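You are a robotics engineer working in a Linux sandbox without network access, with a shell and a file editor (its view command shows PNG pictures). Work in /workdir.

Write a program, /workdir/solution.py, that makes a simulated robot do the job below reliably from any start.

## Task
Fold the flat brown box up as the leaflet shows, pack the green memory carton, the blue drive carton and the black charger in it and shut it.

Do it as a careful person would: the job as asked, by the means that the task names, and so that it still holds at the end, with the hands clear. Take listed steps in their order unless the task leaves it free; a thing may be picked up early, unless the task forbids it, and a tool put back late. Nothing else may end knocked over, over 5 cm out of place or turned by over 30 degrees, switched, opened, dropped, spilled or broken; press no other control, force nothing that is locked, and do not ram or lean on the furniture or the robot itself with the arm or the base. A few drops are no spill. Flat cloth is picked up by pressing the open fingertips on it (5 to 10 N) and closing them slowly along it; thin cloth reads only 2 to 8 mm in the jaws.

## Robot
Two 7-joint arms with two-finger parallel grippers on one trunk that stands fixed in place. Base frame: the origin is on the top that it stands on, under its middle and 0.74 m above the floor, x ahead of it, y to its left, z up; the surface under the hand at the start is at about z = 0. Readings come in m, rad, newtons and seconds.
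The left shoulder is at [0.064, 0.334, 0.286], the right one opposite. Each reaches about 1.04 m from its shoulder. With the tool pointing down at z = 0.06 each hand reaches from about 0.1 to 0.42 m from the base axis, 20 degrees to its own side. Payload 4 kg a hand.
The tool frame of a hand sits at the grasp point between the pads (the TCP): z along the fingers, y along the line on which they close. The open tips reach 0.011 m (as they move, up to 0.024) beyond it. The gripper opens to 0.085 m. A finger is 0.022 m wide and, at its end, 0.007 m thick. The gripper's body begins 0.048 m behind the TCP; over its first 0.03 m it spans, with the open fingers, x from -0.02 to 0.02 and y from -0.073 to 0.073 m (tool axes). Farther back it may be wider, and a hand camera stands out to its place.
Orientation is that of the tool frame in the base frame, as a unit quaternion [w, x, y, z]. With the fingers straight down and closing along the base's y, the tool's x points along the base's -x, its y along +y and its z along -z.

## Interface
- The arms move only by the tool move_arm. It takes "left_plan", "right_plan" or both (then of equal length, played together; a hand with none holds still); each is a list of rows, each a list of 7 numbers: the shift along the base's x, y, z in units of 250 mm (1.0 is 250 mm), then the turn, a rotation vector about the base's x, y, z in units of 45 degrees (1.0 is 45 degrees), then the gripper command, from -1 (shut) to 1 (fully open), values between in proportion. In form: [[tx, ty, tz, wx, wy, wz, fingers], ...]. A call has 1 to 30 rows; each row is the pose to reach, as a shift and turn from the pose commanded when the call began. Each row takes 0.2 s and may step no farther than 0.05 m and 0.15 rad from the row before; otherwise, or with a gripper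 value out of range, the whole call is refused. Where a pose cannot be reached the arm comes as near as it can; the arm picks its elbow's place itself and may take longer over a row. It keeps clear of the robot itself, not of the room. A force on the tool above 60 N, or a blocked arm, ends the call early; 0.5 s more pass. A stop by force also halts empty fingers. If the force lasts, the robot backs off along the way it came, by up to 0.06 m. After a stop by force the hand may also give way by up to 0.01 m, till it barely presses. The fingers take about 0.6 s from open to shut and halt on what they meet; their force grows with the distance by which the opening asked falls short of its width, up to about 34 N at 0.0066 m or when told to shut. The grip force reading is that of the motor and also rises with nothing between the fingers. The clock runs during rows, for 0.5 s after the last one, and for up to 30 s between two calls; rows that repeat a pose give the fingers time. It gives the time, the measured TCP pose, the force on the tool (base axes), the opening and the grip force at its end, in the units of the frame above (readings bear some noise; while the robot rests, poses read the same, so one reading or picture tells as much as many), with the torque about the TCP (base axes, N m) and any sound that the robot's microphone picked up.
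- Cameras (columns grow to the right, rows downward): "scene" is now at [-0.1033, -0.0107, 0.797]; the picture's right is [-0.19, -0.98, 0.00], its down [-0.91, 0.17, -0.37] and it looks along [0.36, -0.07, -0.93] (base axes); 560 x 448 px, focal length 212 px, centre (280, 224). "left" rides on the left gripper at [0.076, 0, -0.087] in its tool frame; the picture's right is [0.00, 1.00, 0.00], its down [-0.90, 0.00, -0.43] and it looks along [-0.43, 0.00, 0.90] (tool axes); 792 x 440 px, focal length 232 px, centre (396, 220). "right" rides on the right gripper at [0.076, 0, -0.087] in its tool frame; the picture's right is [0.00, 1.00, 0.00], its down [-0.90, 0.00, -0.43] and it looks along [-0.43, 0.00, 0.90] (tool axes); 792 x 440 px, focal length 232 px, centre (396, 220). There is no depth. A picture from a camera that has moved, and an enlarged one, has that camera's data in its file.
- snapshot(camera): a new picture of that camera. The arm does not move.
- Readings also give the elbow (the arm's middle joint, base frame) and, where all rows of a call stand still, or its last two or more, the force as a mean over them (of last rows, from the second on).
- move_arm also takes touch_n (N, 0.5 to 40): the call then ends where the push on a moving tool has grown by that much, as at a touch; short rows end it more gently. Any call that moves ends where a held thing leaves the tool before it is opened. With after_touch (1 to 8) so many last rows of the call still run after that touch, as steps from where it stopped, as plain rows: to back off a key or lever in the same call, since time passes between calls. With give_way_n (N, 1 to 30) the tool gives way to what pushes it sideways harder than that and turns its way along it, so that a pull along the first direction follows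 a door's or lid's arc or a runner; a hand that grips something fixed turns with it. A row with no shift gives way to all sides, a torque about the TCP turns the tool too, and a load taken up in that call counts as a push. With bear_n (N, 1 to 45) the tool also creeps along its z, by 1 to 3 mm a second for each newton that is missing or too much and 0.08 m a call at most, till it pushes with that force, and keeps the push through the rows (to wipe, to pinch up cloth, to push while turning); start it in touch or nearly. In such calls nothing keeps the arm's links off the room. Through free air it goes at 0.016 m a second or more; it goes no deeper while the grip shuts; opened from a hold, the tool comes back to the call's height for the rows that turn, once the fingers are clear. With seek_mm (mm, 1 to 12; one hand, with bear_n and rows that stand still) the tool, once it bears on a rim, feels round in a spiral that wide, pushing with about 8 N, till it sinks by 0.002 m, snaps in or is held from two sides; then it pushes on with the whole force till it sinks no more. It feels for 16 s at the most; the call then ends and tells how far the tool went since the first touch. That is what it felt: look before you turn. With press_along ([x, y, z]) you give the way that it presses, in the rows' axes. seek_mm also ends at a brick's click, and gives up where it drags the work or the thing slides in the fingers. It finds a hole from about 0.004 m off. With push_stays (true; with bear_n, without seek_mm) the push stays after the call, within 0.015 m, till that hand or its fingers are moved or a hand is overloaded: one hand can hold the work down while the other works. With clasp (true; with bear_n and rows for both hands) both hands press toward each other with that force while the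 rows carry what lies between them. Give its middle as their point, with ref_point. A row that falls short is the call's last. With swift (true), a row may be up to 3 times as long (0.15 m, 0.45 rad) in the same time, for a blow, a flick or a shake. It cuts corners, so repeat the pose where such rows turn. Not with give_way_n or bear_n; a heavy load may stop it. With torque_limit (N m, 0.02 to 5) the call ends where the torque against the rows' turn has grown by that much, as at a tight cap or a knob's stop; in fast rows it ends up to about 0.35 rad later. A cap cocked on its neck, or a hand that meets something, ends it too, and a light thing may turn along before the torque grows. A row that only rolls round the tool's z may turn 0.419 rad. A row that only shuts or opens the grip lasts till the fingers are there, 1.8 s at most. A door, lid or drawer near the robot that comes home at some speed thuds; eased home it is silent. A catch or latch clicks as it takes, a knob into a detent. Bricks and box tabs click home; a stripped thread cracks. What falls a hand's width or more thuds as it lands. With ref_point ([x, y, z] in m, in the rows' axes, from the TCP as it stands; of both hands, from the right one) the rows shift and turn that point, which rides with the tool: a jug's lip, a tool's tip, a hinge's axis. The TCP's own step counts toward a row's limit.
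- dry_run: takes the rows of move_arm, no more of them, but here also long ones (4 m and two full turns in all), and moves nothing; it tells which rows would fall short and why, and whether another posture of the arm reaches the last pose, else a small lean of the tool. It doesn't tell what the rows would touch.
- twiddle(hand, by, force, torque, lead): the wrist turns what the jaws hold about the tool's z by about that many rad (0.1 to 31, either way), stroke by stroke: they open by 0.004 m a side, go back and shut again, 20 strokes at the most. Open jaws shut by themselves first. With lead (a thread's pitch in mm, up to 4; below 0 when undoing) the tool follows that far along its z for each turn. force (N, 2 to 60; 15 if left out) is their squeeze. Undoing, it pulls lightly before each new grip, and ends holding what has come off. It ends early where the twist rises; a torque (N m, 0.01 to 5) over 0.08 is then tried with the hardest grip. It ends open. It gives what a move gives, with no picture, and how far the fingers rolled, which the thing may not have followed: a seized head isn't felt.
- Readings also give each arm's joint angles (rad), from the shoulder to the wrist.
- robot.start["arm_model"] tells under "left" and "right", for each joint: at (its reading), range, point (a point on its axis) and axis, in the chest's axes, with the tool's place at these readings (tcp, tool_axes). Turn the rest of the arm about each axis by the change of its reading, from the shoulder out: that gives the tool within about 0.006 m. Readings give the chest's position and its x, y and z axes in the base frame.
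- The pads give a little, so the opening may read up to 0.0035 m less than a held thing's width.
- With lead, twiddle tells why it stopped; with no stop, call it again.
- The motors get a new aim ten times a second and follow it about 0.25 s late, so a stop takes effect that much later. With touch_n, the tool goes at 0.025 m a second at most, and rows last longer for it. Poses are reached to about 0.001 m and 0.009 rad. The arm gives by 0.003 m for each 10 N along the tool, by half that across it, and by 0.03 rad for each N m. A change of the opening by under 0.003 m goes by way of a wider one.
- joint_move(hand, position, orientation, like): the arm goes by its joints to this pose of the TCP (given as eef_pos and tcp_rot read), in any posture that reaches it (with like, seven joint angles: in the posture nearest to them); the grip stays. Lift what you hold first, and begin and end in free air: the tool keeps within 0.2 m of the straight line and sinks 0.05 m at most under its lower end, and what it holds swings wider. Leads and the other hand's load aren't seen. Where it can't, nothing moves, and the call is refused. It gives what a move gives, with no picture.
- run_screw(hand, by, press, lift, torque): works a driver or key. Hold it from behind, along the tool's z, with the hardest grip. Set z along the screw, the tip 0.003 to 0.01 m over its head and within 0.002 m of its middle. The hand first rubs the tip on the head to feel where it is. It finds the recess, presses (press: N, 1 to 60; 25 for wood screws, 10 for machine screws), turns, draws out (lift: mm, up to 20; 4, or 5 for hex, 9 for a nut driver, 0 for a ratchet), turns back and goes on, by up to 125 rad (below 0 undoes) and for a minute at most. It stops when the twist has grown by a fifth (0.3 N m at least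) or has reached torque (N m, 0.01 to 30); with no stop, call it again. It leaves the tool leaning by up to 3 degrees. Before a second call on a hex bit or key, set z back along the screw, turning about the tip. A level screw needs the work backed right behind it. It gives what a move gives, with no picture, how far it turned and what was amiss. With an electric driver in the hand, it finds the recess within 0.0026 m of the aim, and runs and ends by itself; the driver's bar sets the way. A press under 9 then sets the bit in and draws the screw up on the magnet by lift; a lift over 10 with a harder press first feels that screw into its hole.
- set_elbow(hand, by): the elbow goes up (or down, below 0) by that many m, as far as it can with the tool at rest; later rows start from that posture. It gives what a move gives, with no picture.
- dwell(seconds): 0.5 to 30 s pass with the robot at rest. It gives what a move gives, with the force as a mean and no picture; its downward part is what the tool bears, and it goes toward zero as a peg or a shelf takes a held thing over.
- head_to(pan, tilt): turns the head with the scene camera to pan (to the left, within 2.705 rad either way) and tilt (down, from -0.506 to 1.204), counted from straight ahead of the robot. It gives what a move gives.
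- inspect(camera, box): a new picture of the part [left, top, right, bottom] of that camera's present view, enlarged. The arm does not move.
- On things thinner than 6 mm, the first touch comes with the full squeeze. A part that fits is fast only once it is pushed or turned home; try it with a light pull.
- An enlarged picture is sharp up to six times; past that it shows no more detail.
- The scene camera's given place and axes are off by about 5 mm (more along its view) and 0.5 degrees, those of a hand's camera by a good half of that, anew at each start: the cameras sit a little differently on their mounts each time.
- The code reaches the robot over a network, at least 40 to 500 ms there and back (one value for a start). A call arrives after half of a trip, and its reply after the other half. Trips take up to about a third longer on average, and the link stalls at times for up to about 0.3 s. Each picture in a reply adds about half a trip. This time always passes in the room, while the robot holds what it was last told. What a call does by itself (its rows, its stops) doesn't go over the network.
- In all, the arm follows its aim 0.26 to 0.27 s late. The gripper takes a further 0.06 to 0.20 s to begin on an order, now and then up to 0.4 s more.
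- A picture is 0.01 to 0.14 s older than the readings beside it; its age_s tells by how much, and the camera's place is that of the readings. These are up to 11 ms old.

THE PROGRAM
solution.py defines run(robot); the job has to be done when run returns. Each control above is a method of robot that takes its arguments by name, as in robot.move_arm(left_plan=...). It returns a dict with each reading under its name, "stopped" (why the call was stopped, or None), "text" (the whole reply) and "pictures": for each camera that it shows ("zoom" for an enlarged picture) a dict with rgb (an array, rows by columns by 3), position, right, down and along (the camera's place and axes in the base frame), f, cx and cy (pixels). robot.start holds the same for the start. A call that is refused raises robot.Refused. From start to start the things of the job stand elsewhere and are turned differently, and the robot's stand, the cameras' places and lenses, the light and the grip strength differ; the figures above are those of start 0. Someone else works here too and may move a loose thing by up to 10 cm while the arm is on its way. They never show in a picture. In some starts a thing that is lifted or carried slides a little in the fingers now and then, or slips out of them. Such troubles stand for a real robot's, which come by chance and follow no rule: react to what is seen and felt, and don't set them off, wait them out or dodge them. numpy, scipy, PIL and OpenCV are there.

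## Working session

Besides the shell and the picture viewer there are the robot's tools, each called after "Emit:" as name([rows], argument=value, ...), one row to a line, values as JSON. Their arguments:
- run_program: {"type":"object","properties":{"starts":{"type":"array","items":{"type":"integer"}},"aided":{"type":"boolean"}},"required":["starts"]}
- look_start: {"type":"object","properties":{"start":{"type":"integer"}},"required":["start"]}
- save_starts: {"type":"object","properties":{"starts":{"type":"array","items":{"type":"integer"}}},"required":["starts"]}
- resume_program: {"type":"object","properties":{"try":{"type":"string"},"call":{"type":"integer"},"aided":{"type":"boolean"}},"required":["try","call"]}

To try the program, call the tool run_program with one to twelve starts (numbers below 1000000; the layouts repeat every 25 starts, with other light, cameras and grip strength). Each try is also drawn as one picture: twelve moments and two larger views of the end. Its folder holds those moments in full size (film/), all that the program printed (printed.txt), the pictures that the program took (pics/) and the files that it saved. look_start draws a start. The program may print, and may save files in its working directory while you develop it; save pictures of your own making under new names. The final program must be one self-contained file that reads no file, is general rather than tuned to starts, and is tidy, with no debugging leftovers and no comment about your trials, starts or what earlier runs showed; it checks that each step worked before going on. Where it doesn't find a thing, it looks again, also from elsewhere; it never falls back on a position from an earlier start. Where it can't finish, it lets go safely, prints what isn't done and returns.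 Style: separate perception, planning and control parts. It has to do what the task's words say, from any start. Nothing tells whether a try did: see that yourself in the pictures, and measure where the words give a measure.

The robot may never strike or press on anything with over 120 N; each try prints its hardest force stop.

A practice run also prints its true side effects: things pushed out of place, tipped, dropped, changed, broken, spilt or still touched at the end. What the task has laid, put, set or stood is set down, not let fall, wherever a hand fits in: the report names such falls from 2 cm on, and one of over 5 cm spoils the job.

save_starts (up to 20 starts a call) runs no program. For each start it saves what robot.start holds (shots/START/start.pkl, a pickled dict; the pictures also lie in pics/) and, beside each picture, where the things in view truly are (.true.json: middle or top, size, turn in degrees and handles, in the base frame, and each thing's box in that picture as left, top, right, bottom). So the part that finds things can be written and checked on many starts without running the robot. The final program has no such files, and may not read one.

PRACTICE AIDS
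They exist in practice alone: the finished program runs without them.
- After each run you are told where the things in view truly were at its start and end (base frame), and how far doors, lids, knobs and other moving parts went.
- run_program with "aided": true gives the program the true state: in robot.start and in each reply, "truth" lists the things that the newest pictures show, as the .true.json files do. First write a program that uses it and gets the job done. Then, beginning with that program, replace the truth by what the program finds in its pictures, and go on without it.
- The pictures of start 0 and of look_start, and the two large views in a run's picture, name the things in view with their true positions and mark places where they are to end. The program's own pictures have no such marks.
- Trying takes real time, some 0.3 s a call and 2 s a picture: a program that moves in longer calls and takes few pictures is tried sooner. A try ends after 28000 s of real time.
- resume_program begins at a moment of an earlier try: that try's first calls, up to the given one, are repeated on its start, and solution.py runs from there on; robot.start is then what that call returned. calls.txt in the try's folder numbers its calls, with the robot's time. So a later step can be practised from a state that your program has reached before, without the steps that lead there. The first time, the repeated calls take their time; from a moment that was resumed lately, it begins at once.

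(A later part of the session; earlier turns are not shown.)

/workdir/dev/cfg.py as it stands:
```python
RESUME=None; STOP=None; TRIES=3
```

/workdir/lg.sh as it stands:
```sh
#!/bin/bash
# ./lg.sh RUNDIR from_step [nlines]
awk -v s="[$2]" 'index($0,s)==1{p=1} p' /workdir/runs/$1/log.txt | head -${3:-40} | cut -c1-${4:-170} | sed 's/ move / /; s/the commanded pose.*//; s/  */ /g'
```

```bash
cd /workdir && ./lg.sh 060_start20 10 100 | cut -c1-125 | grep -v "hold:\|let_go\|bend_in" | sed -n '2,34p'
```

```text
229 roll_inner_wall:1684 l[243,185,60] F[0,0,1] g39.8 | [0.242, 0.04] 180.0 
230 roll_inner_wall:1689 l[251,89,61] F[2,5,5] g41.2 | [0.242, 0.04] 180.0 ls=91 rs=91 rfe=98 fw=91 lfe=98 wt=93 iw=11
231 roll_inner_wall:1689 l[251,87,31] F[0,0,0] g41.9 stopped in row 8 (left hand): the held thing left the tool; the comman |
232 roll_inner_wall:1689 l[251,87,31] F[1,2,2] g41.9 | [0.242, 0.04] 180.0 
233 roll_inner_wall:1691 l[251,91,30] F[1,-2,0] g38.9 | [0.242, 0.04] 180.0 ls=89 rs=89 fw=86 wt=82 iw=58
234 roll_inner_wall:1691 l[250,93,32] F[1,2,-5] g30.0 stopped in row 1 (left hand): the held thing left the tool; the comman 
235 roll_inner_wall:1691 l[249,92,37] F[0,2,1] g30.7 | [0.241, 0.039] -179.0 wt=88 iw=61
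236 roll_inner_wall:1691 l[249,96,38] F[1,2,-1] g21.6 | [0.241, 0.039] -179.0 wt=89 iw=71
237 roll_inner_wall:1691 l[249,96,41] F[0,2,2] g22.0 | [0.241, 0.039] -179.0 wt=92 iw=67
238 roll_inner_wall:1691 l[249,98,41] F[-1,-3,-1] g19.7 | [0.241, 0.039] -179.0 wt=88 iw=74
239 roll_inner_wall:1693 l[249,98,42] F[1,-3,-6] g19.7 | [0.241, 0.039] -179.0 
240 roll_inner_wall:1693 l[250,99,43] F[0,-5,-8] g18.5 | [0.241, 0.04] -180.0 wt=84 iw=80
241 roll_inner_wall:1693 l[250,100,45] F[1,-4,-8] g16.5 | [0.241, 0.04] -180.0 bw=2 wt=79 iw=89
242 dwel roll_inner_wall:1696 l[250,101,45] F[2,-2,-8] g15.7 r[281,2,29] F[-2,-3,35] g0.0 | [0.241, 0.04] -180.0 wt=77 iw=92
243 dwel roll_inner_wall:1696 l[249,101,46] F[2,-2,-7] g15.2 r[281,2,29] F[-1,-3,35] g0.0 | [0.241, 0.041] -179.0 wt=75 iw=94
244 dwel roll_inner_wall:1696 l[249,101,46] F[2,-1,-8] g14.5 r[281,2,29] F[-2,-3,36] g0.0 | [0.241, 0.041] -179.0 iw=97
245 roll_inner_wall:1700 l[249,101,47] F[-2,-1,2] g30.8 | [0.241, 0.041] -179.0 fw=87 wt=74 iw=78
246 roll_inner_wall:1701 l[249,101,109] F[0,0,0] g30.4 | [0.241, 0.041] -179.0 ls=83 rs=83 rfe=87 fw=53 lfe=85 wt=56 iw=55
247 press_wall_top:1713 l[250,103,89] F[0,0,0] g0.0 | [0.241, 0.041] -179.0 
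248 press_wall_top:1715 l[248,102,77] F[0,0,5] g0.0 | [0.241, 0.041] -179.0 ls=86 rs=86 rfe=88 lfe=87 iw=59
249 press_wall_top:1715 l[248,101,74] F[1,0,4] g0.0 | [0.241, 0.041] -179.0 ls=90 rs=89 wt=60 iw=61
250 press_wall_top:1715 l[248,102,74] F[-1,-1,11] g0.0 | [0.241, 0.041] -179.0 
251 press_wall_top:1715 l[248,102,73] F[-2,0,17] g0.0 | [0.241, 0.041] -179.0 
252 press_wall_top:1715 l[248,102,73] F[-3,0,25] g0.0 | [0.241, 0.041] -179.0 
253 press_wall_top:1718 l[249,101,104] F[0,0,-1] g0.0 | [0.241, 0.041] -179.0 ls=82 rs=83 rfe=87 wt=56 iw=55
254 press_wall_top:1713 l[294,105,89] F[0,0,0] g0.0 | [0.242, 0.041] -179.0 
255 press_wall_top:1715 l[294,102,78] F[0,0,5] g0.0 | [0.242, 0.041] -179.0 ls=85 rs=85 rfe=88 lfe=89 iw=59
256 press_wall_top:1715 l[294,100,75] F[1,-1,4] g0.0 | [0.242, 0.041] -179.0 ls=88 rs=88 rfe=90 lfe=90 wt=59 iw=60
257 press_wall_top:1715 l[294,100,74] F[1,1,8] g0.0 | [0.242, 0.041] -179.0 ls=90 rs=90
258 press_wall_top:1715 l[294,100,74] F[-1,0,16] g0.0 | [0.242, 0.041] -179.0 
259 press_wall_top:1715 l[294,100,74] F[-2,0,23] g0.0 | [0.242, 0.041] -179.0 
260 press_wall_top:1715 l[294,100,73] F[-2,0,29] g0.0 | [0.242, 0.041] -179.0 iw=64
261 press_wall_top:1718 l[292,100,102] F[0,0,0] g0.0 | [0.242, 0.041] -179.0 ls=82 rs=83 rfe=87 lfe=87 wt=56 iw=55
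```

```bash
cd /workdir && ls && wc -l src/*.py && cat build.sh r.sh lg.sh && cat src/1_geometry.py
```

```text
build.sh
dev
lg.sh
main.py
pics
r.sh
runs
shots
solution.py
src
start0
state
  274 src/1_geometry.py
  411 src/2_perception.py
  392 src/3_planning.py
  190 src/4_control.py
  565 src/5_job.py
 1832 total
#!/bin/bash
# ./build.sh [hook file]
cd /workdir; cat src/1_geometry.py src/2_perception.py src/3_planning.py src/4_control.py src/5_job.py > main.py
cp main.py solution.py; [ -n "$1" ] && cat dev/hook_base.py "$@" >> solution.py; python3 -c "import ast;ast.parse(open('solution.py').read())"
#!/bin/bash
# ./r.sh RUN STEP [STOP] [TRIES] : build for a resume; prints the call number.   ./r.sh - 0 STOP TRIES : from the start
cd /workdir
if [ "$1" = "-" ]; then echo "RESUME=None; STOP=${3:-None}; TRIES=${4:-1}" > dev/cfg.py
else R=$(basename $(ls -d runs/$1*|head -1)); echo "RESUME=('$R',$2); STOP=${3:-None}; TRIES=${4:-1}" > dev/cfg.py
python3 -c "import pickle;print('$R call',pickle.load(open('runs/$R/state/%02d.pkl'%$2,'rb'))['n'])"; fi
./build.sh dev/hook_job.py
#!/bin/bash
# ./lg.sh RUNDIR from_step [nlines]
awk -v s="[$2]" 'index($0,s)==1{p=1} p' /workdir/runs/$1/log.txt | head -${3:-40} | cut -c1-${4:-170} | sed 's/ move / /; s/the commanded pose.*//; s/  */ /g'
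"""Fold the flat mailer box as the leaflet shows, pack the three items into it and shut it.

The file has five parts: geometry, perception, planning, control, and the job that ties them together.
Places in the room are in metres, places on the box in millimetres, and all angles in degrees.
"""
import itertools
import re
from dataclasses import dataclass, field, replace

import cv2
import numpy as np
from scipy.optimize import least_squares
from scipy.spatial.transform import Rotation

HANDS = ('left', 'right')
OTHER = {'left': 'right', 'right': 'left'}
SIDE = {'left': 1, 'right': -1}
AHEAD, LEFTWARD, UP = np.eye(3)


class Trouble(Exception):
    """A step did not go as it should."""


# ======================================================================================================
# Geometry: the hand, the box and the items
# ======================================================================================================

def sin(angle):
    return np.sin(np.radians(angle))


def cos(angle):
    return np.cos(np.radians(angle))


def wrap(angle):
    return (angle + 180) % 360 - 180


def azimuth(vector):
    return np.degrees(np.arctan2(vector[1], vector[0]))


def heading(angle):
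    return np.array([cos(angle), sin(angle), 0.0])


def turn(axis, angle):
    return Rotation.from_rotvec(np.radians(angle) * np.asarray(axis, float))


FULL_GAP = 0.0852
FINGER_HALF_WIDTH = 0.011
SHUT_TIP_HALF_THICKNESS = 0.0065
WRIST_BEHIND_TCP = 0.31


def tip_reach(gap):
    """How far the finger tips stand beyond the TCP at this opening."""
    return np.sqrt(0.0575 ** 2 - (0.037 - (FULL_GAP - gap) / 2) ** 2) - 0.033


def attitude(camera_toward, *leans):
    """Fingers down with the camera on the given side; each (direction, angle) then leans the wrist that way."""
    rot = turn(UP, azimuth(camera_toward)) * turn(AHEAD, 180)
    for direction, angle in leans:
        rot = turn(np.cross(UP, direction), angle) * rot
    return rot


@dataclass(frozen=True)
class Pose:
    """Place of the TCP, orientation of the tool and opening of the fingers."""
    pos: np.ndarray
    rot: Rotation
    gap: float = 0.0

    @property
    def along(self):
        return self.rot.apply(UP)

    @property
    def wrist(self):
        return self.pos - WRIST_BEHIND_TCP * self.along

    def shifted(self, by):
        return replace(self, pos=self.pos + by)

    def raised(self, by):
        return self.shifted(by * UP)

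    def at_least(self, height):
        return self.raised(max(height - self.pos[2], 0.0))

    def backed(self, by):
        return self.shifted(-by * self.along)

    def opened(self, gap):
        return replace(self, gap=gap)

    def apart(self, other):
        """Distance and angle from another pose."""
        return np.linalg.norm(self.pos - other.pos), np.degrees((self.rot * other.rot.inv()).magnitude())


def tips_on(point, rot, gap=0.0):
    """The pose whose tips are centred over the point, their lowest corner at its height."""
    axes = rot.as_matrix()
    droop = FINGER_HALF_WIDTH * abs(axes[2, 0]) + (SHUT_TIP_HALF_THICKNESS + gap / 2) * abs(axes[2, 1])
    return Pose(point - axes[:, 2] * tip_reach(gap) + droop * UP, rot, gap)


def tips_around(point, rot, gap):
    """The pose that has the point midway between its tips."""
    return Pose(point - rot.apply(UP) * tip_reach(gap), rot, gap)


@dataclass(frozen=True)
class Place:
    """Where a thing lies on the bench. On the box, x runs to its right and y from its front to its lid."""
    x: float
    y: float
    yaw: float

    def axis(self, x, y):
        return x * heading(self.yaw) + y * heading(self.yaw + 90)

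    def point(self, x, y, z=0.0):
        return np.array([self.x, self.y, z / 1000]) + self.axis(x, y) / 1000

    def to_room(self, points):
        return turn(UP, self.yaw).apply(np.asarray(points, float) / 1000) + self.point(0, 0)

    def to_own(self, points):
        return turn(UP, -self.yaw).apply(points - self.point(0, 0)) * 1000

    def strays(self, other):
        """Distance in millimetres and turn in degrees from another place."""
        return 1000 * np.hypot(self.x - other.x, self.y - other.y), abs(wrap(self.yaw - other.yaw))


CARD = 3.0
SIDE_CREASE, WALL_CREASE, LID_CREASE, FLAP_CREASE, WING_CREASE = 101.5, 66.4, 111.7, 234.7, 97.0
EAR_CREASE = {-1: -63.3, 1: 62.5}
SIDE_LENGTH, WING_LENGTH, FLAP_LENGTH = 45.0, 36.0, 36.3
RIM_MIDDLE, RIM_HEIGHT = -63.0, 48.3
BLANK_MIDDLE = 53.0


@dataclass(frozen=True)
class Panel:
    """A convex piece of the flat blank, hinged to its parent along a crease through a point."""
    parent: str
    crease: tuple
    axis: tuple
    outline: tuple


def side_name(side, part):
    return ('left ' if side < 0 else 'right ') + part


def ear_name(side, end):
    return side_name(side, 'front ear' if end < 0 else 'back ear')


def blank_panels():
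    def strip(near, near_width, far, far_width):
        return (-near_width, near), (near_width, near), (far_width, far), (-far_width, far)

    panels = {
        'base': Panel('', (0, 0), (1, 0), strip(-WALL_CREASE, SIDE_CREASE, WALL_CREASE, SIDE_CREASE)),
        'front wall': Panel('base', (0, -WALL_CREASE), (-1, 0), strip(-WALL_CREASE, 101.5, -111.7, 101.5)),
        'wall top': Panel('front wall', (0, -111.7), (-1, 0), strip(-111.7, 97.5, -118.8, 97.5)),
        'inner wall': Panel('wall top', (0, -118.8), (-1, 0), strip(-118.8, 97.5, -161.5, 97.5)),
        'back wall': Panel('base', (0, WALL_CREASE), (1, 0), strip(WALL_CREASE, 101.5, LID_CREASE, 101.5)),
        'lid': Panel('back wall', (0, LID_CREASE), (1, 0), strip(LID_CREASE, 97, FLAP_CREASE, 97)),
        'lid flap': Panel('lid', (0, FLAP_CREASE), (1, 0), strip(FLAP_CREASE, 89.5, 271, 80.5)),
    }
    for side in (-1, 1):
        def mirrored(*corners):
            return tuple((side * x, y) for x, y in corners)

        wall = side_name(side, 'side')
        panels[wall] = Panel('base', (side * SIDE_CREASE, 0), (0, -side),
                             mirrored((101.5, -63.3), (146.5, -63.3), (146.5, 62.5), (101.5, 62.5)))
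        panels[ear_name(side, -1)] = Panel(wall, (0, EAR_CREASE[-1]), (-1, 0), mirrored(
            (104, -63.3), (144.4, -63.3), (144.4, -102), (133.5, -122), (104, -122)))
        panels[ear_name(side, 1)] = Panel(wall, (0, EAR_CREASE[1]), (1, 0), mirrored(
            (104, 62.5), (144.4, 62.5), (144.4, 96), (133.5, 116), (104, 116)))
        panels[side_name(side, 'lid wing')] = Panel('lid', (side * WING_CREASE, 0), (0, -side), mirrored(
            (97, 115), (120, 135), (133, 160), (133, 213), (97, 228)))
    return panels


PANELS = blank_panels()


@dataclass(frozen=True)
class Box:
    """The box's place and fold angles. When tipped, its back wall lies on the bench and the tray stands up."""
    place: Place
    angles: dict = field(default_factory=dict)
    tipped: bool = False

    def angle(self, name):
        return self.angles.get(name, 0.0)

    def folded(self, angles):
        return replace(self, angles={**self.angles, **angles})

    def slabs(self):
        """For each panel, the corners of its two faces in the room, as an array [face, corner, xyz]."""
        def hinge(panel, angle):
            matrix = turn((*panel.axis, 0), angle).as_matrix()
            pivot = np.array([*panel.crease, CARD / 2])
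            return matrix, pivot - matrix @ pivot

        frames = {'': hinge(PANELS['back wall'], -self.angle('back wall') if self.tipped else 0)}
        to_room, origin = turn(UP, self.place.yaw).as_matrix() / 1000, self.place.point(0, 0)
        slabs = {}
        for name, panel in PANELS.items():
            (outer, outer_shift), (own, own_shift) = frames[panel.parent], hinge(panel, self.angle(name))
            matrix, shift = frames[name] = outer @ own, outer @ own_shift + outer_shift
            corners = np.array([[(x, y, z) for x, y in panel.outline] for z in (0, CARD)])
            slabs[name] = (corners @ matrix.T + shift) @ to_room.T + origin
        return slabs

    def outline_points(self):
        """Points along the edges of all panels."""
        rims = [slab[1] for slab in self.slabs().values()]
        return np.concatenate([np.linspace(rim, np.roll(rim, 1, 0), 9).reshape(-1, 3) for rim in rims])


def places_between(start, goal, swing=None, pitch=5.0):
    """Places that take the blank from start to goal, turning it about its middle.

    Its corners swing no farther ahead than they lie at either end, as things may stand there.
    """
    def front_of(place):
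        return Box(place).outline_points()[:, 0].max()

    swing = wrap(goal.yaw - start.yaw) if swing is None else swing
    first, last = start.point(0, BLANK_MIDDLE), goal.point(0, BLANK_MIDDLE)
    count = int(max(abs(swing) / pitch, np.linalg.norm(last - first) / 0.012)) + 2
    limit = max(front_of(start), front_of(goal)) + 0.004
    places = []
    for share in np.linspace(0, 1, count):
        yaw = start.yaw + share * swing
        x, y, _ = first + share * (last - first) - heading(yaw + 90) * BLANK_MIDDLE / 1000
        places.append(Place(x - max(front_of(Place(x, y, yaw)) - limit, 0), y, yaw))
    return places


@dataclass(frozen=True)
class Item:
    """A thing to pack: its size in millimetres (its length runs along its own y) and its slot in the box."""
    name: str
    width: float
    length: float
    height: float
    slot: float

    def corners(self, place, z, margin=0.0):
        x, y = self.width / 2 + margin, self.length / 2 + margin
        return place.to_room([(-x, -y, z), (x, -y, z), (x, y, z), (-x, y, z)])


MEMORY = Item('green memory carton', 40, 84, 18, -54)
DRIVE = Item('blue drive carton', 36, 92, 18, 0)
CHARGER = Item('black charger', 42, 90, 24, 54)
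ITEMS = (MEMORY, DRIVE, CHARGER)
SLOT_Y = 2.0
```

```bash
cd /workdir && cat src/5_job.py
```

```text
# ======================================================================================================
# The job
# ======================================================================================================

SIDES = [side_name(side, 'side') for side in (-1, 1)]
WINGS = [side_name(side, 'lid wing') for side in (-1, 1)]
FRONT = ['front wall', 'wall top', 'inner wall']


class Job:
    """The steps of the leaflet, each with its check. A step that fails is tried again from a fresh look."""

    def __init__(self, robot):
        self.arms = Arms(robot)
        self.cameras = self.window = self.walls = self.box = None
        self.views, self.looked_after = [], None
        self.places = {}
        self.latched = False

    def steps(self):
        steps = [('look round', self.face_the_room, ()),
                 ('find the flat box', self.survey, ()),
                 ('clear the bench', self.clear_the_way, ())]
        steps += [(f'fold up the {side_name(side, "side")}', self.fold_side, (side,)) for side in (1, -1)]
        steps += [(f'fold in the {ear_name(side, end)}', self.fold_ear, (side, end))
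                  for side in (1, -1) for end in (-1, 1)]
        steps += [('raise the front wall', self.raise_front, ()),
                  ('roll the inner wall over and latch it', self.latch_front, ()),
                  ('fold up the back wall', self.fold_back_wall, ())]
        steps += [(f'fold the {name}', self.fold_lid_part, (name,)) for name in (*WINGS[::-1], 'lid flap')]
        steps += [('stand the box on its base', self.stand_tray, ())]
        steps += [(f'pack the {item.name}', self.pack, (item,)) for item in ITEMS]
        return steps + [('shut the lid', self.shut_lid, ())]

    def attempt(self, title, step, arguments, tries=4):
        """Returns whether the step got done."""
        for _ in range(tries):
            try:
                step(*arguments)
                return True
            except Trouble as trouble:
                print(f'{title}: {trouble}')
                self.let_go()
        return False

    def run(self):
        steps = self.steps()
        for index, (title, step, arguments) in enumerate(steps):
            if not self.attempt(title, step, arguments):
                print('Not done: ' + '; '.join(title for title, _, _ in steps[index:]) + '.')
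                return
        print('The box is folded, packed and shut.')

    # ---- looking

    def safe_height(self):
        top = self.box.outline_points()[:, 2].max() if self.box else 0.15
        return max(top + 0.05, 0.10)

    def view(self, camera):
        return self.cameras.view(camera, self.arms.picture(camera))

    def overview(self):
        return self.cameras.view('scene', self.arms.picture('scene', self.window))

    def look(self, *free):
        """From the rest poses, find the box's place and the named angles anew."""
        self.arms.go_to_rest(self.safe_height())
        self.views = [self.overview()] + [self.view(hand) for hand in HANDS]
        self.box = track_box(self.views, self.box, free)
        self.looked_after = self.arms.moves

    def fresh_look(self, *free):
        """Look, unless nothing has been moved since the last look."""
        if self.looked_after != self.arms.moves:
            self.look(*free)

    def confirm_box(self, *hands):
        """Check that the box still lies where the plan has it."""
        seen = next(box_guesses([self.overview()] + [self.view(hand) for hand in hands], self.box, ()))
        distance, turned = seen.place.strays(self.box.place)
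        if distance > 5 or turned > 2.5:
            raise Trouble('the box has moved')

    def require(self, name, least, most=120):
        if not least <= self.box.angle(name) <= most:
            raise Trouble(f'the {name} stands at {self.box.angle(name):.0f} degrees')

    def face_the_room(self):
        """Aim the head at the work. The front of the box needs room on the right: if that is scarce, mirror all."""
        self.arms.go_to_rest(0.0)
        self.arms.call('head_to', pan=0.0, tilt=1.15)
        picture = self.arms.picture('scene')
        view = plain_view('scene', picture, bench_colour([picture]))
        right_end, left_end = bench_ends(view)
        if left_end + right_end > 0.02:
            self.arms = Arms(Mirror(self.arms.robot, self.arms.reading))
            right_end, left_end = -left_end, -right_end
        self.window, self.walls = work_window(view), wall_balls((right_end, left_end))

    def survey(self):
        """Find the blank, and calibrate the cameras on it from several sides."""
        arms = self.arms
        arms.go_to_rest(0.0)
        pictures = [('scene', arms.picture('scene', self.window))] + [(hand, arms.picture(hand)) for hand in HANDS]
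        for hand in HANDS:
            arms.travel(**{hand: viewpoints(hand)[:1]})
            pictures.append((hand, arms.picture(hand)))
            arms.go_to_rest(0.0)
        self.cameras = Cameras(pictures)
        self.box = self.cameras.blank
        self.views, self.looked_after = [self.cameras.view(*pair) for pair in pictures], arms.moves

    def locate(self, item):
        """Find the item in the last views, or else from other viewpoints."""
        place = find_item(self.views, item)
        for index, hand in itertools.product((2, 1, 0), HANDS):
            if not place:
                self.arms.travel(**{hand: [viewpoints(hand)[index].at_least(self.safe_height())]})
                self.views.append(self.view(hand))
                self.arms.go_to_rest(self.safe_height())
                place = find_item(self.views[-1:], item)
        if not place:
            raise Trouble(f'the {item.name} is nowhere to be seen')
        self.places[item] = place
        return place

    # ---- letting go

    def let_go(self):
        """Open what is gripped, back off along the fingers and go to rest."""
        arms, self.looked_after = self.arms, None
        for hand in HANDS:
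            try:
                arms.take_bearings(hand)
                if arms.aim[hand].pos[2] < 0.2:
                    if arms.gap(hand) > 0.001:
                        arms.grip(hand, arms.gap(hand) + 0.016)
                    arms.move(hand, arms.aim[hand].backed(0.05), step=0.02)
                    arms.take_bearings(hand)
            except Trouble as trouble:
                print(f'letting go: {trouble}')
        try:
            arms.go_to_rest(self.safe_height())
        except Trouble as trouble:
            print(f'letting go: {trouble}')

    # ---- moving the items

    def transfer(self, item, goals, most_lean, depth, floor, carry_height):
        """Pick the item up and set it down at one of the goals; if that fails, put it back."""
        arms, place = self.arms, self.places[item]
        others = [item_balls(other, at) for other, at in self.places.items() if other is not item]
        obstacles = np.concatenate([self.walls, card_balls(self.box), *others])
        hand, grasp, goal = plan_transfer(item, place, goals, obstacles, self.walls, most_lean, depth, floor)
        self.take(hand, grasp, place)
        origin = arms.aim[hand]
        try:
            self.set_down(hand, replace(grasp, side_lean=0).pose(goal, floor), carry_height)
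        except Trouble:
            if arms.is_carrying(hand):
                self.set_down(hand, origin.opened(item.width / 1000), carry_height)
            raise
        self.places[item] = goal

    def take(self, hand, grasp, place):
        """Look at the item from close by, and grip it."""
        arms, item = self.arms, grasp.item
        arms.come_over(hand, grasp.pose(place, play=36).raised(0.06), self.safe_height())
        seen = find_item([self.view(hand)], item)
        if seen:
            seen = replace(seen, yaw=place.yaw + wrap(2 * (seen.yaw - place.yaw)) / 2)
        if not seen or seen.strays(place)[0] > 12 or seen.strays(place)[1] > 10:
            raise Trouble(f'the {item.name} is not where it was')
        arms.move(hand, grasp.pose(seen, play=22).raised(grasp.depth / 1000 + 0.012))
        if arms.move(hand, grasp.pose(seen, play=22), step=0.005, touch_n=5):
            raise Trouble(f'the fingers came down on something by the {item.name}')
        arms.grip(hand, 0.0)
        if abs(1000 * arms.gap(hand) - item.width + 1.5) > 4:
            raise Trouble(f'the {item.name} is not square in the fingers')

    def set_down(self, hand, pose, height):
        """Carry the held item over the pose, lower it till it touches, and let it go."""
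        arms, holding = self.arms, pose.opened(0.0)
        arms.travel(**{hand: [arms.aim[hand].at_least(pose.pos[2] + height), holding.raised(height)]})
        if not arms.is_carrying(hand):
            raise Trouble('the item has slipped out of the fingers')
        arms.move(hand, holding.raised(-0.006), step=0.005, touch_n=3)
        if arms.aim[hand].pos[2] > pose.pos[2] + 0.016:
            raise Trouble('the item came down on something')
        arms.grip(hand, pose.gap + 0.009)
        arms.lift(hand, 0.06)

    def clear_the_way(self):
        """Park every item that lies where the box or the hands will need room."""
        for _ in range(2 * len(ITEMS)):
            self.fresh_look()
            blocking = [item for item in ITEMS if is_in_the_way(item, self.locate(item), self.box)
                        and not lies_in_slot(item, self.places[item], self.box.place)]
            if not blocking:
                return
            item = max(blocking, key=lambda item: self.places[item].x + 0.5 * abs(self.places[item].y))
            place = self.places[item]
            bench = BenchMap(self.views, self.box, self.places, item)
            goals = {hand: parking_places(bench, item, place, hand) for hand in HANDS}
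            self.transfer(item, goals, most_lean=48, depth=item.height - 4, floor=0.0, carry_height=0.04)
        raise Trouble('items still lie in the way')

    def is_packed(self, item):
        seen = find_item(self.views, item, CARD)
        if seen:
            self.places[item] = seen
        return bool(seen) and lies_in_slot(item, seen, self.box.place)

    def pack(self, item):
        self.fresh_look('back wall', 'lid')
        if self.is_packed(item):
            return
        self.bring_box(LID_STATION, slack=30)
        place = self.locate(item)
        slot = self.box.place.point(item.slot, SLOT_Y)
        goals = [(0.0, Place(slot[0], slot[1], self.box.place.yaw))]
        over_lid = self.box.place.to_own(place.point(0, 0))[1] > WALL_CREASE
        self.transfer(item, dict.fromkeys(HANDS, goals), most_lean=20, depth=PACKING_DEPTH, floor=CARD,
                      carry_height=self.safe_height() - 0.03 if over_lid else 0.062)
        self.look('back wall', 'lid')
        if not self.is_packed(item):
            raise Trouble(f'the {item.name} does not lie in its place')

    # ---- moving the box

    def slide_blank(self, goal):
        """Take the flat blank between the two hands, by its edges, and slide it to the goal."""
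        arms, places = self.arms, places_between(self.box.place, goal, pitch=3)
        edges = plan_clasp(places)
        arms.travel(**{hand: [edges[hand](places[0], 10).raised(0.08)] for hand in HANDS})
        self.confirm_box(*HANDS)
        for place, off, up, step in ((places[0], 10, 0.01, 0.045), (places[0], 10, 0, 0.004), (places[0], -2.5, 0, 0.004)):
            arms.play({hand: straight_path(arms.aim[hand], [edges[hand](place, off).raised(up)], step, 8) for hand in HANDS})
        arms.play({hand: [edges[hand](place, -2.5) for place in places] for hand in HANDS})
        arms.play({hand: [edges[hand](goal, off) for off in (1, 5, 9)] for hand in HANDS})
        self.box = replace(self.box, place=goal)

    def slide_by_pinch(self, hand, path, goal):
        """Pinch a standing wall at the first pose of the path and slide the box along it."""
        arms, jaws = self.arms, path[0].opened(0.04)
        arms.come_over(hand, jaws.raised(0.06), self.safe_height())
        self.confirm_box(OTHER[hand])
        if arms.move(hand, jaws, step=0.005, touch_n=6):
            raise Trouble('the fingers came down on the wall')
        arms.grip(hand, 0.0)
        arms.move(hand, *path[1:])
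        arms.grip(hand, 0.04)
        arms.lift(hand, 0.06)
        self.box = replace(self.box, place=goal)

    def is_at(self, station, slack=12):
        distance, turned = self.box.place.strays(station)
        return distance < slack and turned < slack / 2

    def bring_box(self, station, slack=12):
        """Bring the part-folded box to the station, by a wall that already stands."""
        for _ in range(3):
            if self.is_at(station, slack):
                return
            self.clear_the_way()
            start = self.box.place
            swing = wrap(station.yaw - start.yaw)
            places = places_between(start, station, swing % 360 if swing < -120 else swing)
            if self.latched and abs(swing) < 30:
                hand, path = 'right', [front_jaws(place, RIM_MIDDLE, 22, 0, 0.0) for place in places]
            else:
                hand, path = plan_carry(self.box, 1, places)
            self.slide_by_pinch(hand, path, station)
            self.look(*[name for name in SIDES if self.box.angle(name) > 45 and not self.latched])
        raise Trouble('the box did not follow the hand')

    def bring_blank(self):
        for _ in range(4):
            self.clear_the_way()
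            station = SIDES_STATION if sin(self.box.place.yaw) > 0 else TURNING_STATION
            if self.is_at(station):
                return
            self.slide_blank(station)
        raise Trouble('the blank did not follow the hands')

    # ---- folding

    def hold(self, hand, pose, force):
        self.arms.press(hand, pose, force, self.safe_height())
        self.confirm_box(OTHER[hand])

    def wedge(self, hand, pusher, length, force, angle=0.0):
        """Push the fingers against the free edge of a panel till it will ride up; returns the radius reached."""
        arms, low = self.arms, max((length - 10) * sin(angle) - 4, -0.5)
        arms.come_over(hand, pusher.at(length + 8, low + 7), self.safe_height())
        arms.move(hand, pusher.at(length + 8, low), step=0.003)
        idle = arms.steady_force(hand) @ pusher.out
        radius = length - 3
        while radius > length - 16:
            arms.move(hand, pusher.at(radius * cos(angle), low), step=0.003)
            push = arms.steady_force(hand) @ pusher.out - idle
            if push > force - 1.5:
                return radius
            radius -= min(4, (force - push) / 2.5)
        if angle < 5:
            raise Trouble('the fingers did not meet the edge of the card')
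        return length - 10

    def fold_panel(self, hand, pusher, name, length, force, top, seconds):
        """Swing a panel that lies on the bench up and past upright, and hold it there so that the crease sets."""
        arms, start = self.arms, max(self.box.angle(name), 0.0)
        radius = self.wedge(hand, pusher, length, force, start)
        near = min(radius, length - 8)

        def arc(angle):
            return pusher.behind(angle, np.interp(angle, (55, 90), (radius, near)))

        rising = [pusher.wedging(angle, radius) for angle in (2, 4, 7, 10, 14, 18, 22, 26, 30, 35, 40, 45, 50, 55)
                  if angle > start]
        arms.move(hand, *rising, *map(arc, np.linspace(max(start, 60), top, 16)))
        arms.wait(seconds)
        arms.move(hand, *map(arc, np.linspace(top, 50, 9)))
        arms.lift(hand, 0.06)
        arms.lift(OTHER[hand], 0.06)
        self.box = self.box.folded({name: top - 60})
        self.look(name)

    def fold_side(self, side):
        name = side_name(side, 'side')
        self.fresh_look(name)
        if side < 0:
            self.bring_box(SIDES_STATION)
        else:
            self.bring_blank()
        if self.box.angle(name) < 74:
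            hand, pusher, hold = plan_side_fold(self.box.place, side)
            self.hold(OTHER[hand], hold, 35)
            self.fold_panel(hand, pusher, name, SIDE_LENGTH, force=12, top=140, seconds=10)
        self.require(name, 70)

    def fold_ear(self, side, end):
        arms, name, top = self.arms, ear_name(side, end), 150
        self.fresh_look(name)
        self.bring_box(SIDES_STATION, slack=20)
        hand, at, hold = plan_ear_fold(self.box, side, end, top)
        self.hold(OTHER[hand], hold, 20)
        arms.come_over(hand, at(-35), self.safe_height())
        arms.move(hand, *map(at, np.linspace(-28, top, 20)))
        arms.wait(5)
        arms.move(hand, *map(at, np.linspace(top, 55, 10)))
        arms.lift(hand, 0.07)
        arms.lift(OTHER[hand], 0.07)
        self.box = self.box.folded({name: 85})
        self.look(name, side_name(side, 'side'))
        self.require(name, 45)

    def hold_base(self):
        place = self.box.place
        rot = attitude(place.axis(0, 1), (place.axis(1, 0), 8), (place.axis(0, 1), 28))
        self.hold('left', tips_on(place.point(35, 28, CARD), rot), 35)

    def raise_front(self):
        """Curl the tip of the front up, scoop it into the jaws and lift it about the front crease."""
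        arms = self.arms
        self.fresh_look(*FRONT)
        self.bring_box(FRONT_STATION)
        if self.box.angle('front wall') > 35:
            return
        place = self.box.place
        self.hold_base()
        pusher = Pusher(place.point(0, -115.3), place.axis(0, -1), FRONT_LEAN)
        radius = self.wedge('right', pusher, 46.2, 8, min(sum(map(self.box.angle, FRONT)), 20))
        arms.move('right', *(pusher.wedging(angle, radius) for angle in np.linspace(3, 55, 18)),
                  *(pusher.behind(angle, 39) for angle in (62, 68, 74)))
        arms.wait(2)
        arms.move('right', pusher.at(58, 38), pusher.at(58, 70), step=0.01)

        def jaws(wall, tilt, gap, back=0.0):
            y, z = -WALL_CREASE - 48.8 * cos(wall), CARD / 2 + 48.8 * sin(wall)
            return front_jaws(place, y - 24.5 * sin(tilt) - back, z + 24.5 * cos(tilt), tilt, gap)

        arms.travel(right=[jaws(0, 38, 0.044, back=42).raised(0.06)])
        arms.move('right', jaws(0, 38, 0.044, back=42), step=0.015)
        if arms.move('right', jaws(0, 38, 0.044), step=0.005, touch_n=8):
            raise Trouble('the edge of the card did not go into the jaws')
        arms.grip('right', 0.0)
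        arms.move('right', *(jaws(wall, 38 * (1 - wall / 85), 0.0) for wall in np.linspace(0, 97, 22)))
        arms.wait(6)
        arms.move('right', *(jaws(wall, min(90 - wall, 25), 0.0) for wall in np.linspace(95, 55, 8)))
        arms.grip('right', 0.03)
        arms.move('right', arms.aim['right'].backed(0.05))
        arms.lift('left', 0.06)
        self.box = self.box.folded({'front wall': 52, 'wall top': 10, 'inner wall': 10})
        self.look(*FRONT)
        self.require('front wall', 35)

    def bend_inner_wall(self):
        """Push the top of the raised front inward and down over the ears."""
        arms, place = self.arms, self.box.place

        def finger(y, z):
            return front_jaws(place, y - 6.5 * cos(22), z - 6.5 * sin(22), 22, 0.0)

        arms.come_over('right', finger(-145, 66), self.safe_height())
        arms.move('right', finger(-90, 72), step=0.01)
        bend = ((-60, 76), (-45, 73), (-40, 66), (-42, 58), (-44, 52), (-45, 46))
        arms.move('right', *(finger(y, z) for y, z in bend), step=0.004)
        arms.wait(4)
        arms.move('right', *(finger(y, z) for y, z in ((-52, 62), (-75, 85), (-110, 100), (-140, 100))), step=0.012)

    def roll_inner_wall(self):
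        """One pad stands the front wall up while the other rolls the inner wall down and squeezes it home."""
        arms, place, gap = self.arms, self.box.place, 0.04
        arms.come_over('right', outer_pad(place, -140, 29, 48, gap), self.safe_height())
        walls = [(-WALL_CREASE - 36 * cos(wall) - 1.5 * sin(wall), 1.5 + 36 * sin(wall) - 1.5 * cos(wall), 48)
                 for wall in (55, 75, 91)]
        roll = [(-110, 29, 48), *walls] + [(-67, z, tilt) for z, tilt in
                                           ((36, 30), (36, 15), (36, 5), (27, 5), (20, 3), (14, 0), (8, 0))]
        arms.move('right', *(outer_pad(place, *way, gap) for way in roll), step=0.005, swing=4)
        for z, gap in ((8, 0.03), (13, 0.03), (13, 0.022), (16, 0.022), (16, 0.014)):
            arms.move('right', outer_pad(place, -67, z, 0, gap), step=0.006)
        for z, gap in ((18, 0.014), (20, 0.01), (22, 0.01)):
            arms.move('right', outer_pad(place, -67, z, 0, gap).opened(0.0), step=0.006)
        for _ in range(3):
            if arms.gap('right') > 0.011:
                arms.wait(2)
        self.box = self.box.folded(dict.fromkeys(FRONT + SIDES + [ear_name(side, -1) for side in (-1, 1)], 90))
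        if arms.gap('right') > 0.018:
            raise Trouble('the inner wall did not come up against the front wall')
        arms.grip('right', 0.03)
        arms.lift('right', 0.06)

    def tabs_are_home(self):
        return self.arms.sounds.count('click') >= 2

    def press_wall_top(self):
        """Press on the rim, in its middle and if need be over each tab."""
        arms, place = self.arms, self.box.place
        for x in (0, 45, -45):
            def finger(z):
                return front_jaws(place, RIM_MIDDLE, z, 0, 0.0).shifted(place.axis(x / 1000, 0))

            arms.come_over('right', finger(66), 0.08)
            for z in np.arange(54, 35, -3):
                arms.move('right', finger(z), step=0.003)
                if arms.force('right')[2] > 24:
                    break
            arms.lift('right', 0.04)
            if self.tabs_are_home():
                return

    def latch_front(self):
        self.raise_front()
        self.hold_base()
        if self.box.angle('front wall') < 82:
            self.bend_inner_wall()
            self.roll_inner_wall()
        self.press_wall_top()
        self.arms.lift('left', 0.06)
        self.look('front wall')
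        if not self.tabs_are_home():
            raise Trouble('the tabs did not click home')
        self.require('front wall', 84)
        self.latched = True

    def pinch_tray(self, tipped_by):
        arms, jaws = self.arms, tray_pinch(self.box.place, tipped_by, 0.04)
        arms.come_over('right', jaws.backed(0.06), self.safe_height())
        arms.move('right', jaws, step=0.015)
        arms.grip('right', 0.0)

    def release_tray(self):
        self.arms.grip('right', 0.04)
        self.arms.move('right', self.arms.aim['right'].backed(0.055))

    def fold_back_wall(self):
        """With the lid held down, roll the tray up about the back crease. It stays tipped, the lid on the bench."""
        arms = self.arms
        self.fresh_look('back wall')
        if self.box.tipped and self.box.angle('back wall') > 30:
            return
        if not self.box.tipped:
            self.bring_box(LID_STATION)
        place = self.box.place
        tipped_by = self.box.angle('back wall') if self.box.tipped else 0
        self.hold('left', tips_on(place.point(-75, 212, CARD), attitude(place.axis(0, 1))), 25)
        self.pinch_tray(tipped_by)
        arms.move('right', *(tray_pinch(place, angle, 0.0) for angle in np.linspace(tipped_by, 96, 15)))
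        arms.wait(8)
        arms.move('right', *(tray_pinch(place, angle, 0.0) for angle in np.linspace(90, 50, 7)))
        self.release_tray()
        arms.lift('left', 0.06)
        self.box = replace(self.box.folded({'back wall': 43}), tipped=True)
        self.look('back wall')
        if not self.box.tipped:
            raise Trouble('the tray has fallen back')
        self.require('back wall', 28)

    def fold_lid_part(self, name):
        self.fresh_look(name)
        place = self.box.place
        right, back = place.axis(1, 0), place.axis(0, 1)
        hand, pusher, spot, rot = {
            WINGS[1]: ('right', Pusher(place.point(WING_CREASE, 186), right), (-40, 200), attitude(-back, (back, 10))),
            WINGS[0]: ('left', Pusher(place.point(-WING_CREASE, 195), -right, camera=-1), (50, 185),
                       attitude(right, (right, 20), (back, -12))),
            'lid flap': ('left', Pusher(place.point(0, FLAP_CREASE), back, -12), (20, 150),
                         attitude(right, (right, 12), (back, -10)))}[name]
        length, force, top, least, most = ((FLAP_LENGTH, 16, 117, 45, 80) if name == 'lid flap'
                                           else (WING_LENGTH, 10, 158, 82, 110))
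        if self.box.angle(name) < least:
            self.hold(OTHER[hand], tips_on(place.point(*spot, CARD), rot), 35)
            self.fold_panel(hand, pusher, name, length, force, top, seconds=6)
        self.require(name, least, most)

    def stand_tray(self):
        self.fresh_look('back wall')
        if self.box.tipped:
            tipped_by = self.box.angle('back wall')
            self.pinch_tray(tipped_by)
            self.arms.move('right', *(tray_pinch(self.box.place, angle, 0.0) for angle in np.linspace(tipped_by, 0, 9)))
            self.release_tray()
            self.box = replace(self.box, tipped=False)
            self.look('back wall', 'lid')
        if self.box.tipped:
            raise Trouble('the tray has tipped up again')

    def shut_lid(self):
        """The left hand swings the lid over; the right holds the rim, then steers the flap in behind it."""
        arms = self.arms
        self.fresh_look('back wall', 'lid')
        self.bring_box(LID_STATION, slack=30)
        place, wall, lid = self.box.place, self.box.angle('back wall'), self.box.angle('lid')
        right, back = place.axis(1, 0), place.axis(0, 1)
        guide, upright = Pusher(place.point(5, 0), -back, 12), max(lid, 33)
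        if lid < 25:
            self.hold('right', tips_on(place.point(10, -68, RIM_HEIGHT), attitude(right, (right, 17), (back, -25))), 15)
        arms.come_over('left', behind_lid(place, wall, lid).shifted(0.025 * back), self.safe_height())
        arms.move('left', behind_lid(place, wall, lid), step=0.008)
        arms.move('left', *(behind_lid(place, angle, lid) for angle in np.linspace(wall, 90, 14)),
                  *(behind_lid(place, 90, angle) for angle in np.linspace(lid, upright, 8)))
        if lid < 25:
            arms.move('right', arms.aim['right'].raised(0.02), arms.aim['right'].raised(0.02).shifted(-0.06 * back))
            arms.take_bearings('right')
        arms.travel(right=[guide.at(125, 90, 12), guide.at(105, 54, 12)])
        arms.move('left', *(behind_lid(place, 90, angle) for angle in np.linspace(upright, max(upright, 50), 4)))
        arms.move('left', *(behind_lid(place, 90, angle, 62) for angle in np.linspace(max(upright, 50), 75, 11)), step=0.005)
        for out, angle in ((80, 75), (74, 75), (68, 74), (62, 73), (57, 73), (53, 73), (53, 76), (53, 80), (53, 84)):
            arms.play({'right': straight_path(arms.aim['right'], [guide.at(out, 54, 12)], 0.003, 8),
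                       'left': [behind_lid(place, 90, angle, 62)]})
        arms.move('right', guide.at(80, 58, 12), guide.at(120, 100, 12), step=0.01)
        arms.move('left', *(behind_lid(place, 90, angle, 62) for angle in (88, 92, 96)), step=0.002)
        arms.wait(8)
        arms.move('left', arms.aim['left'].raised(0.02), step=0.004)
        self.box = self.box.folded({'back wall': 90, 'lid': 90, 'lid flap': 87})
        self.look('back wall', 'lid')
        self.require('back wall', 84)
        self.require('lid', 84)


def run(robot):
    Job(robot).run()
```

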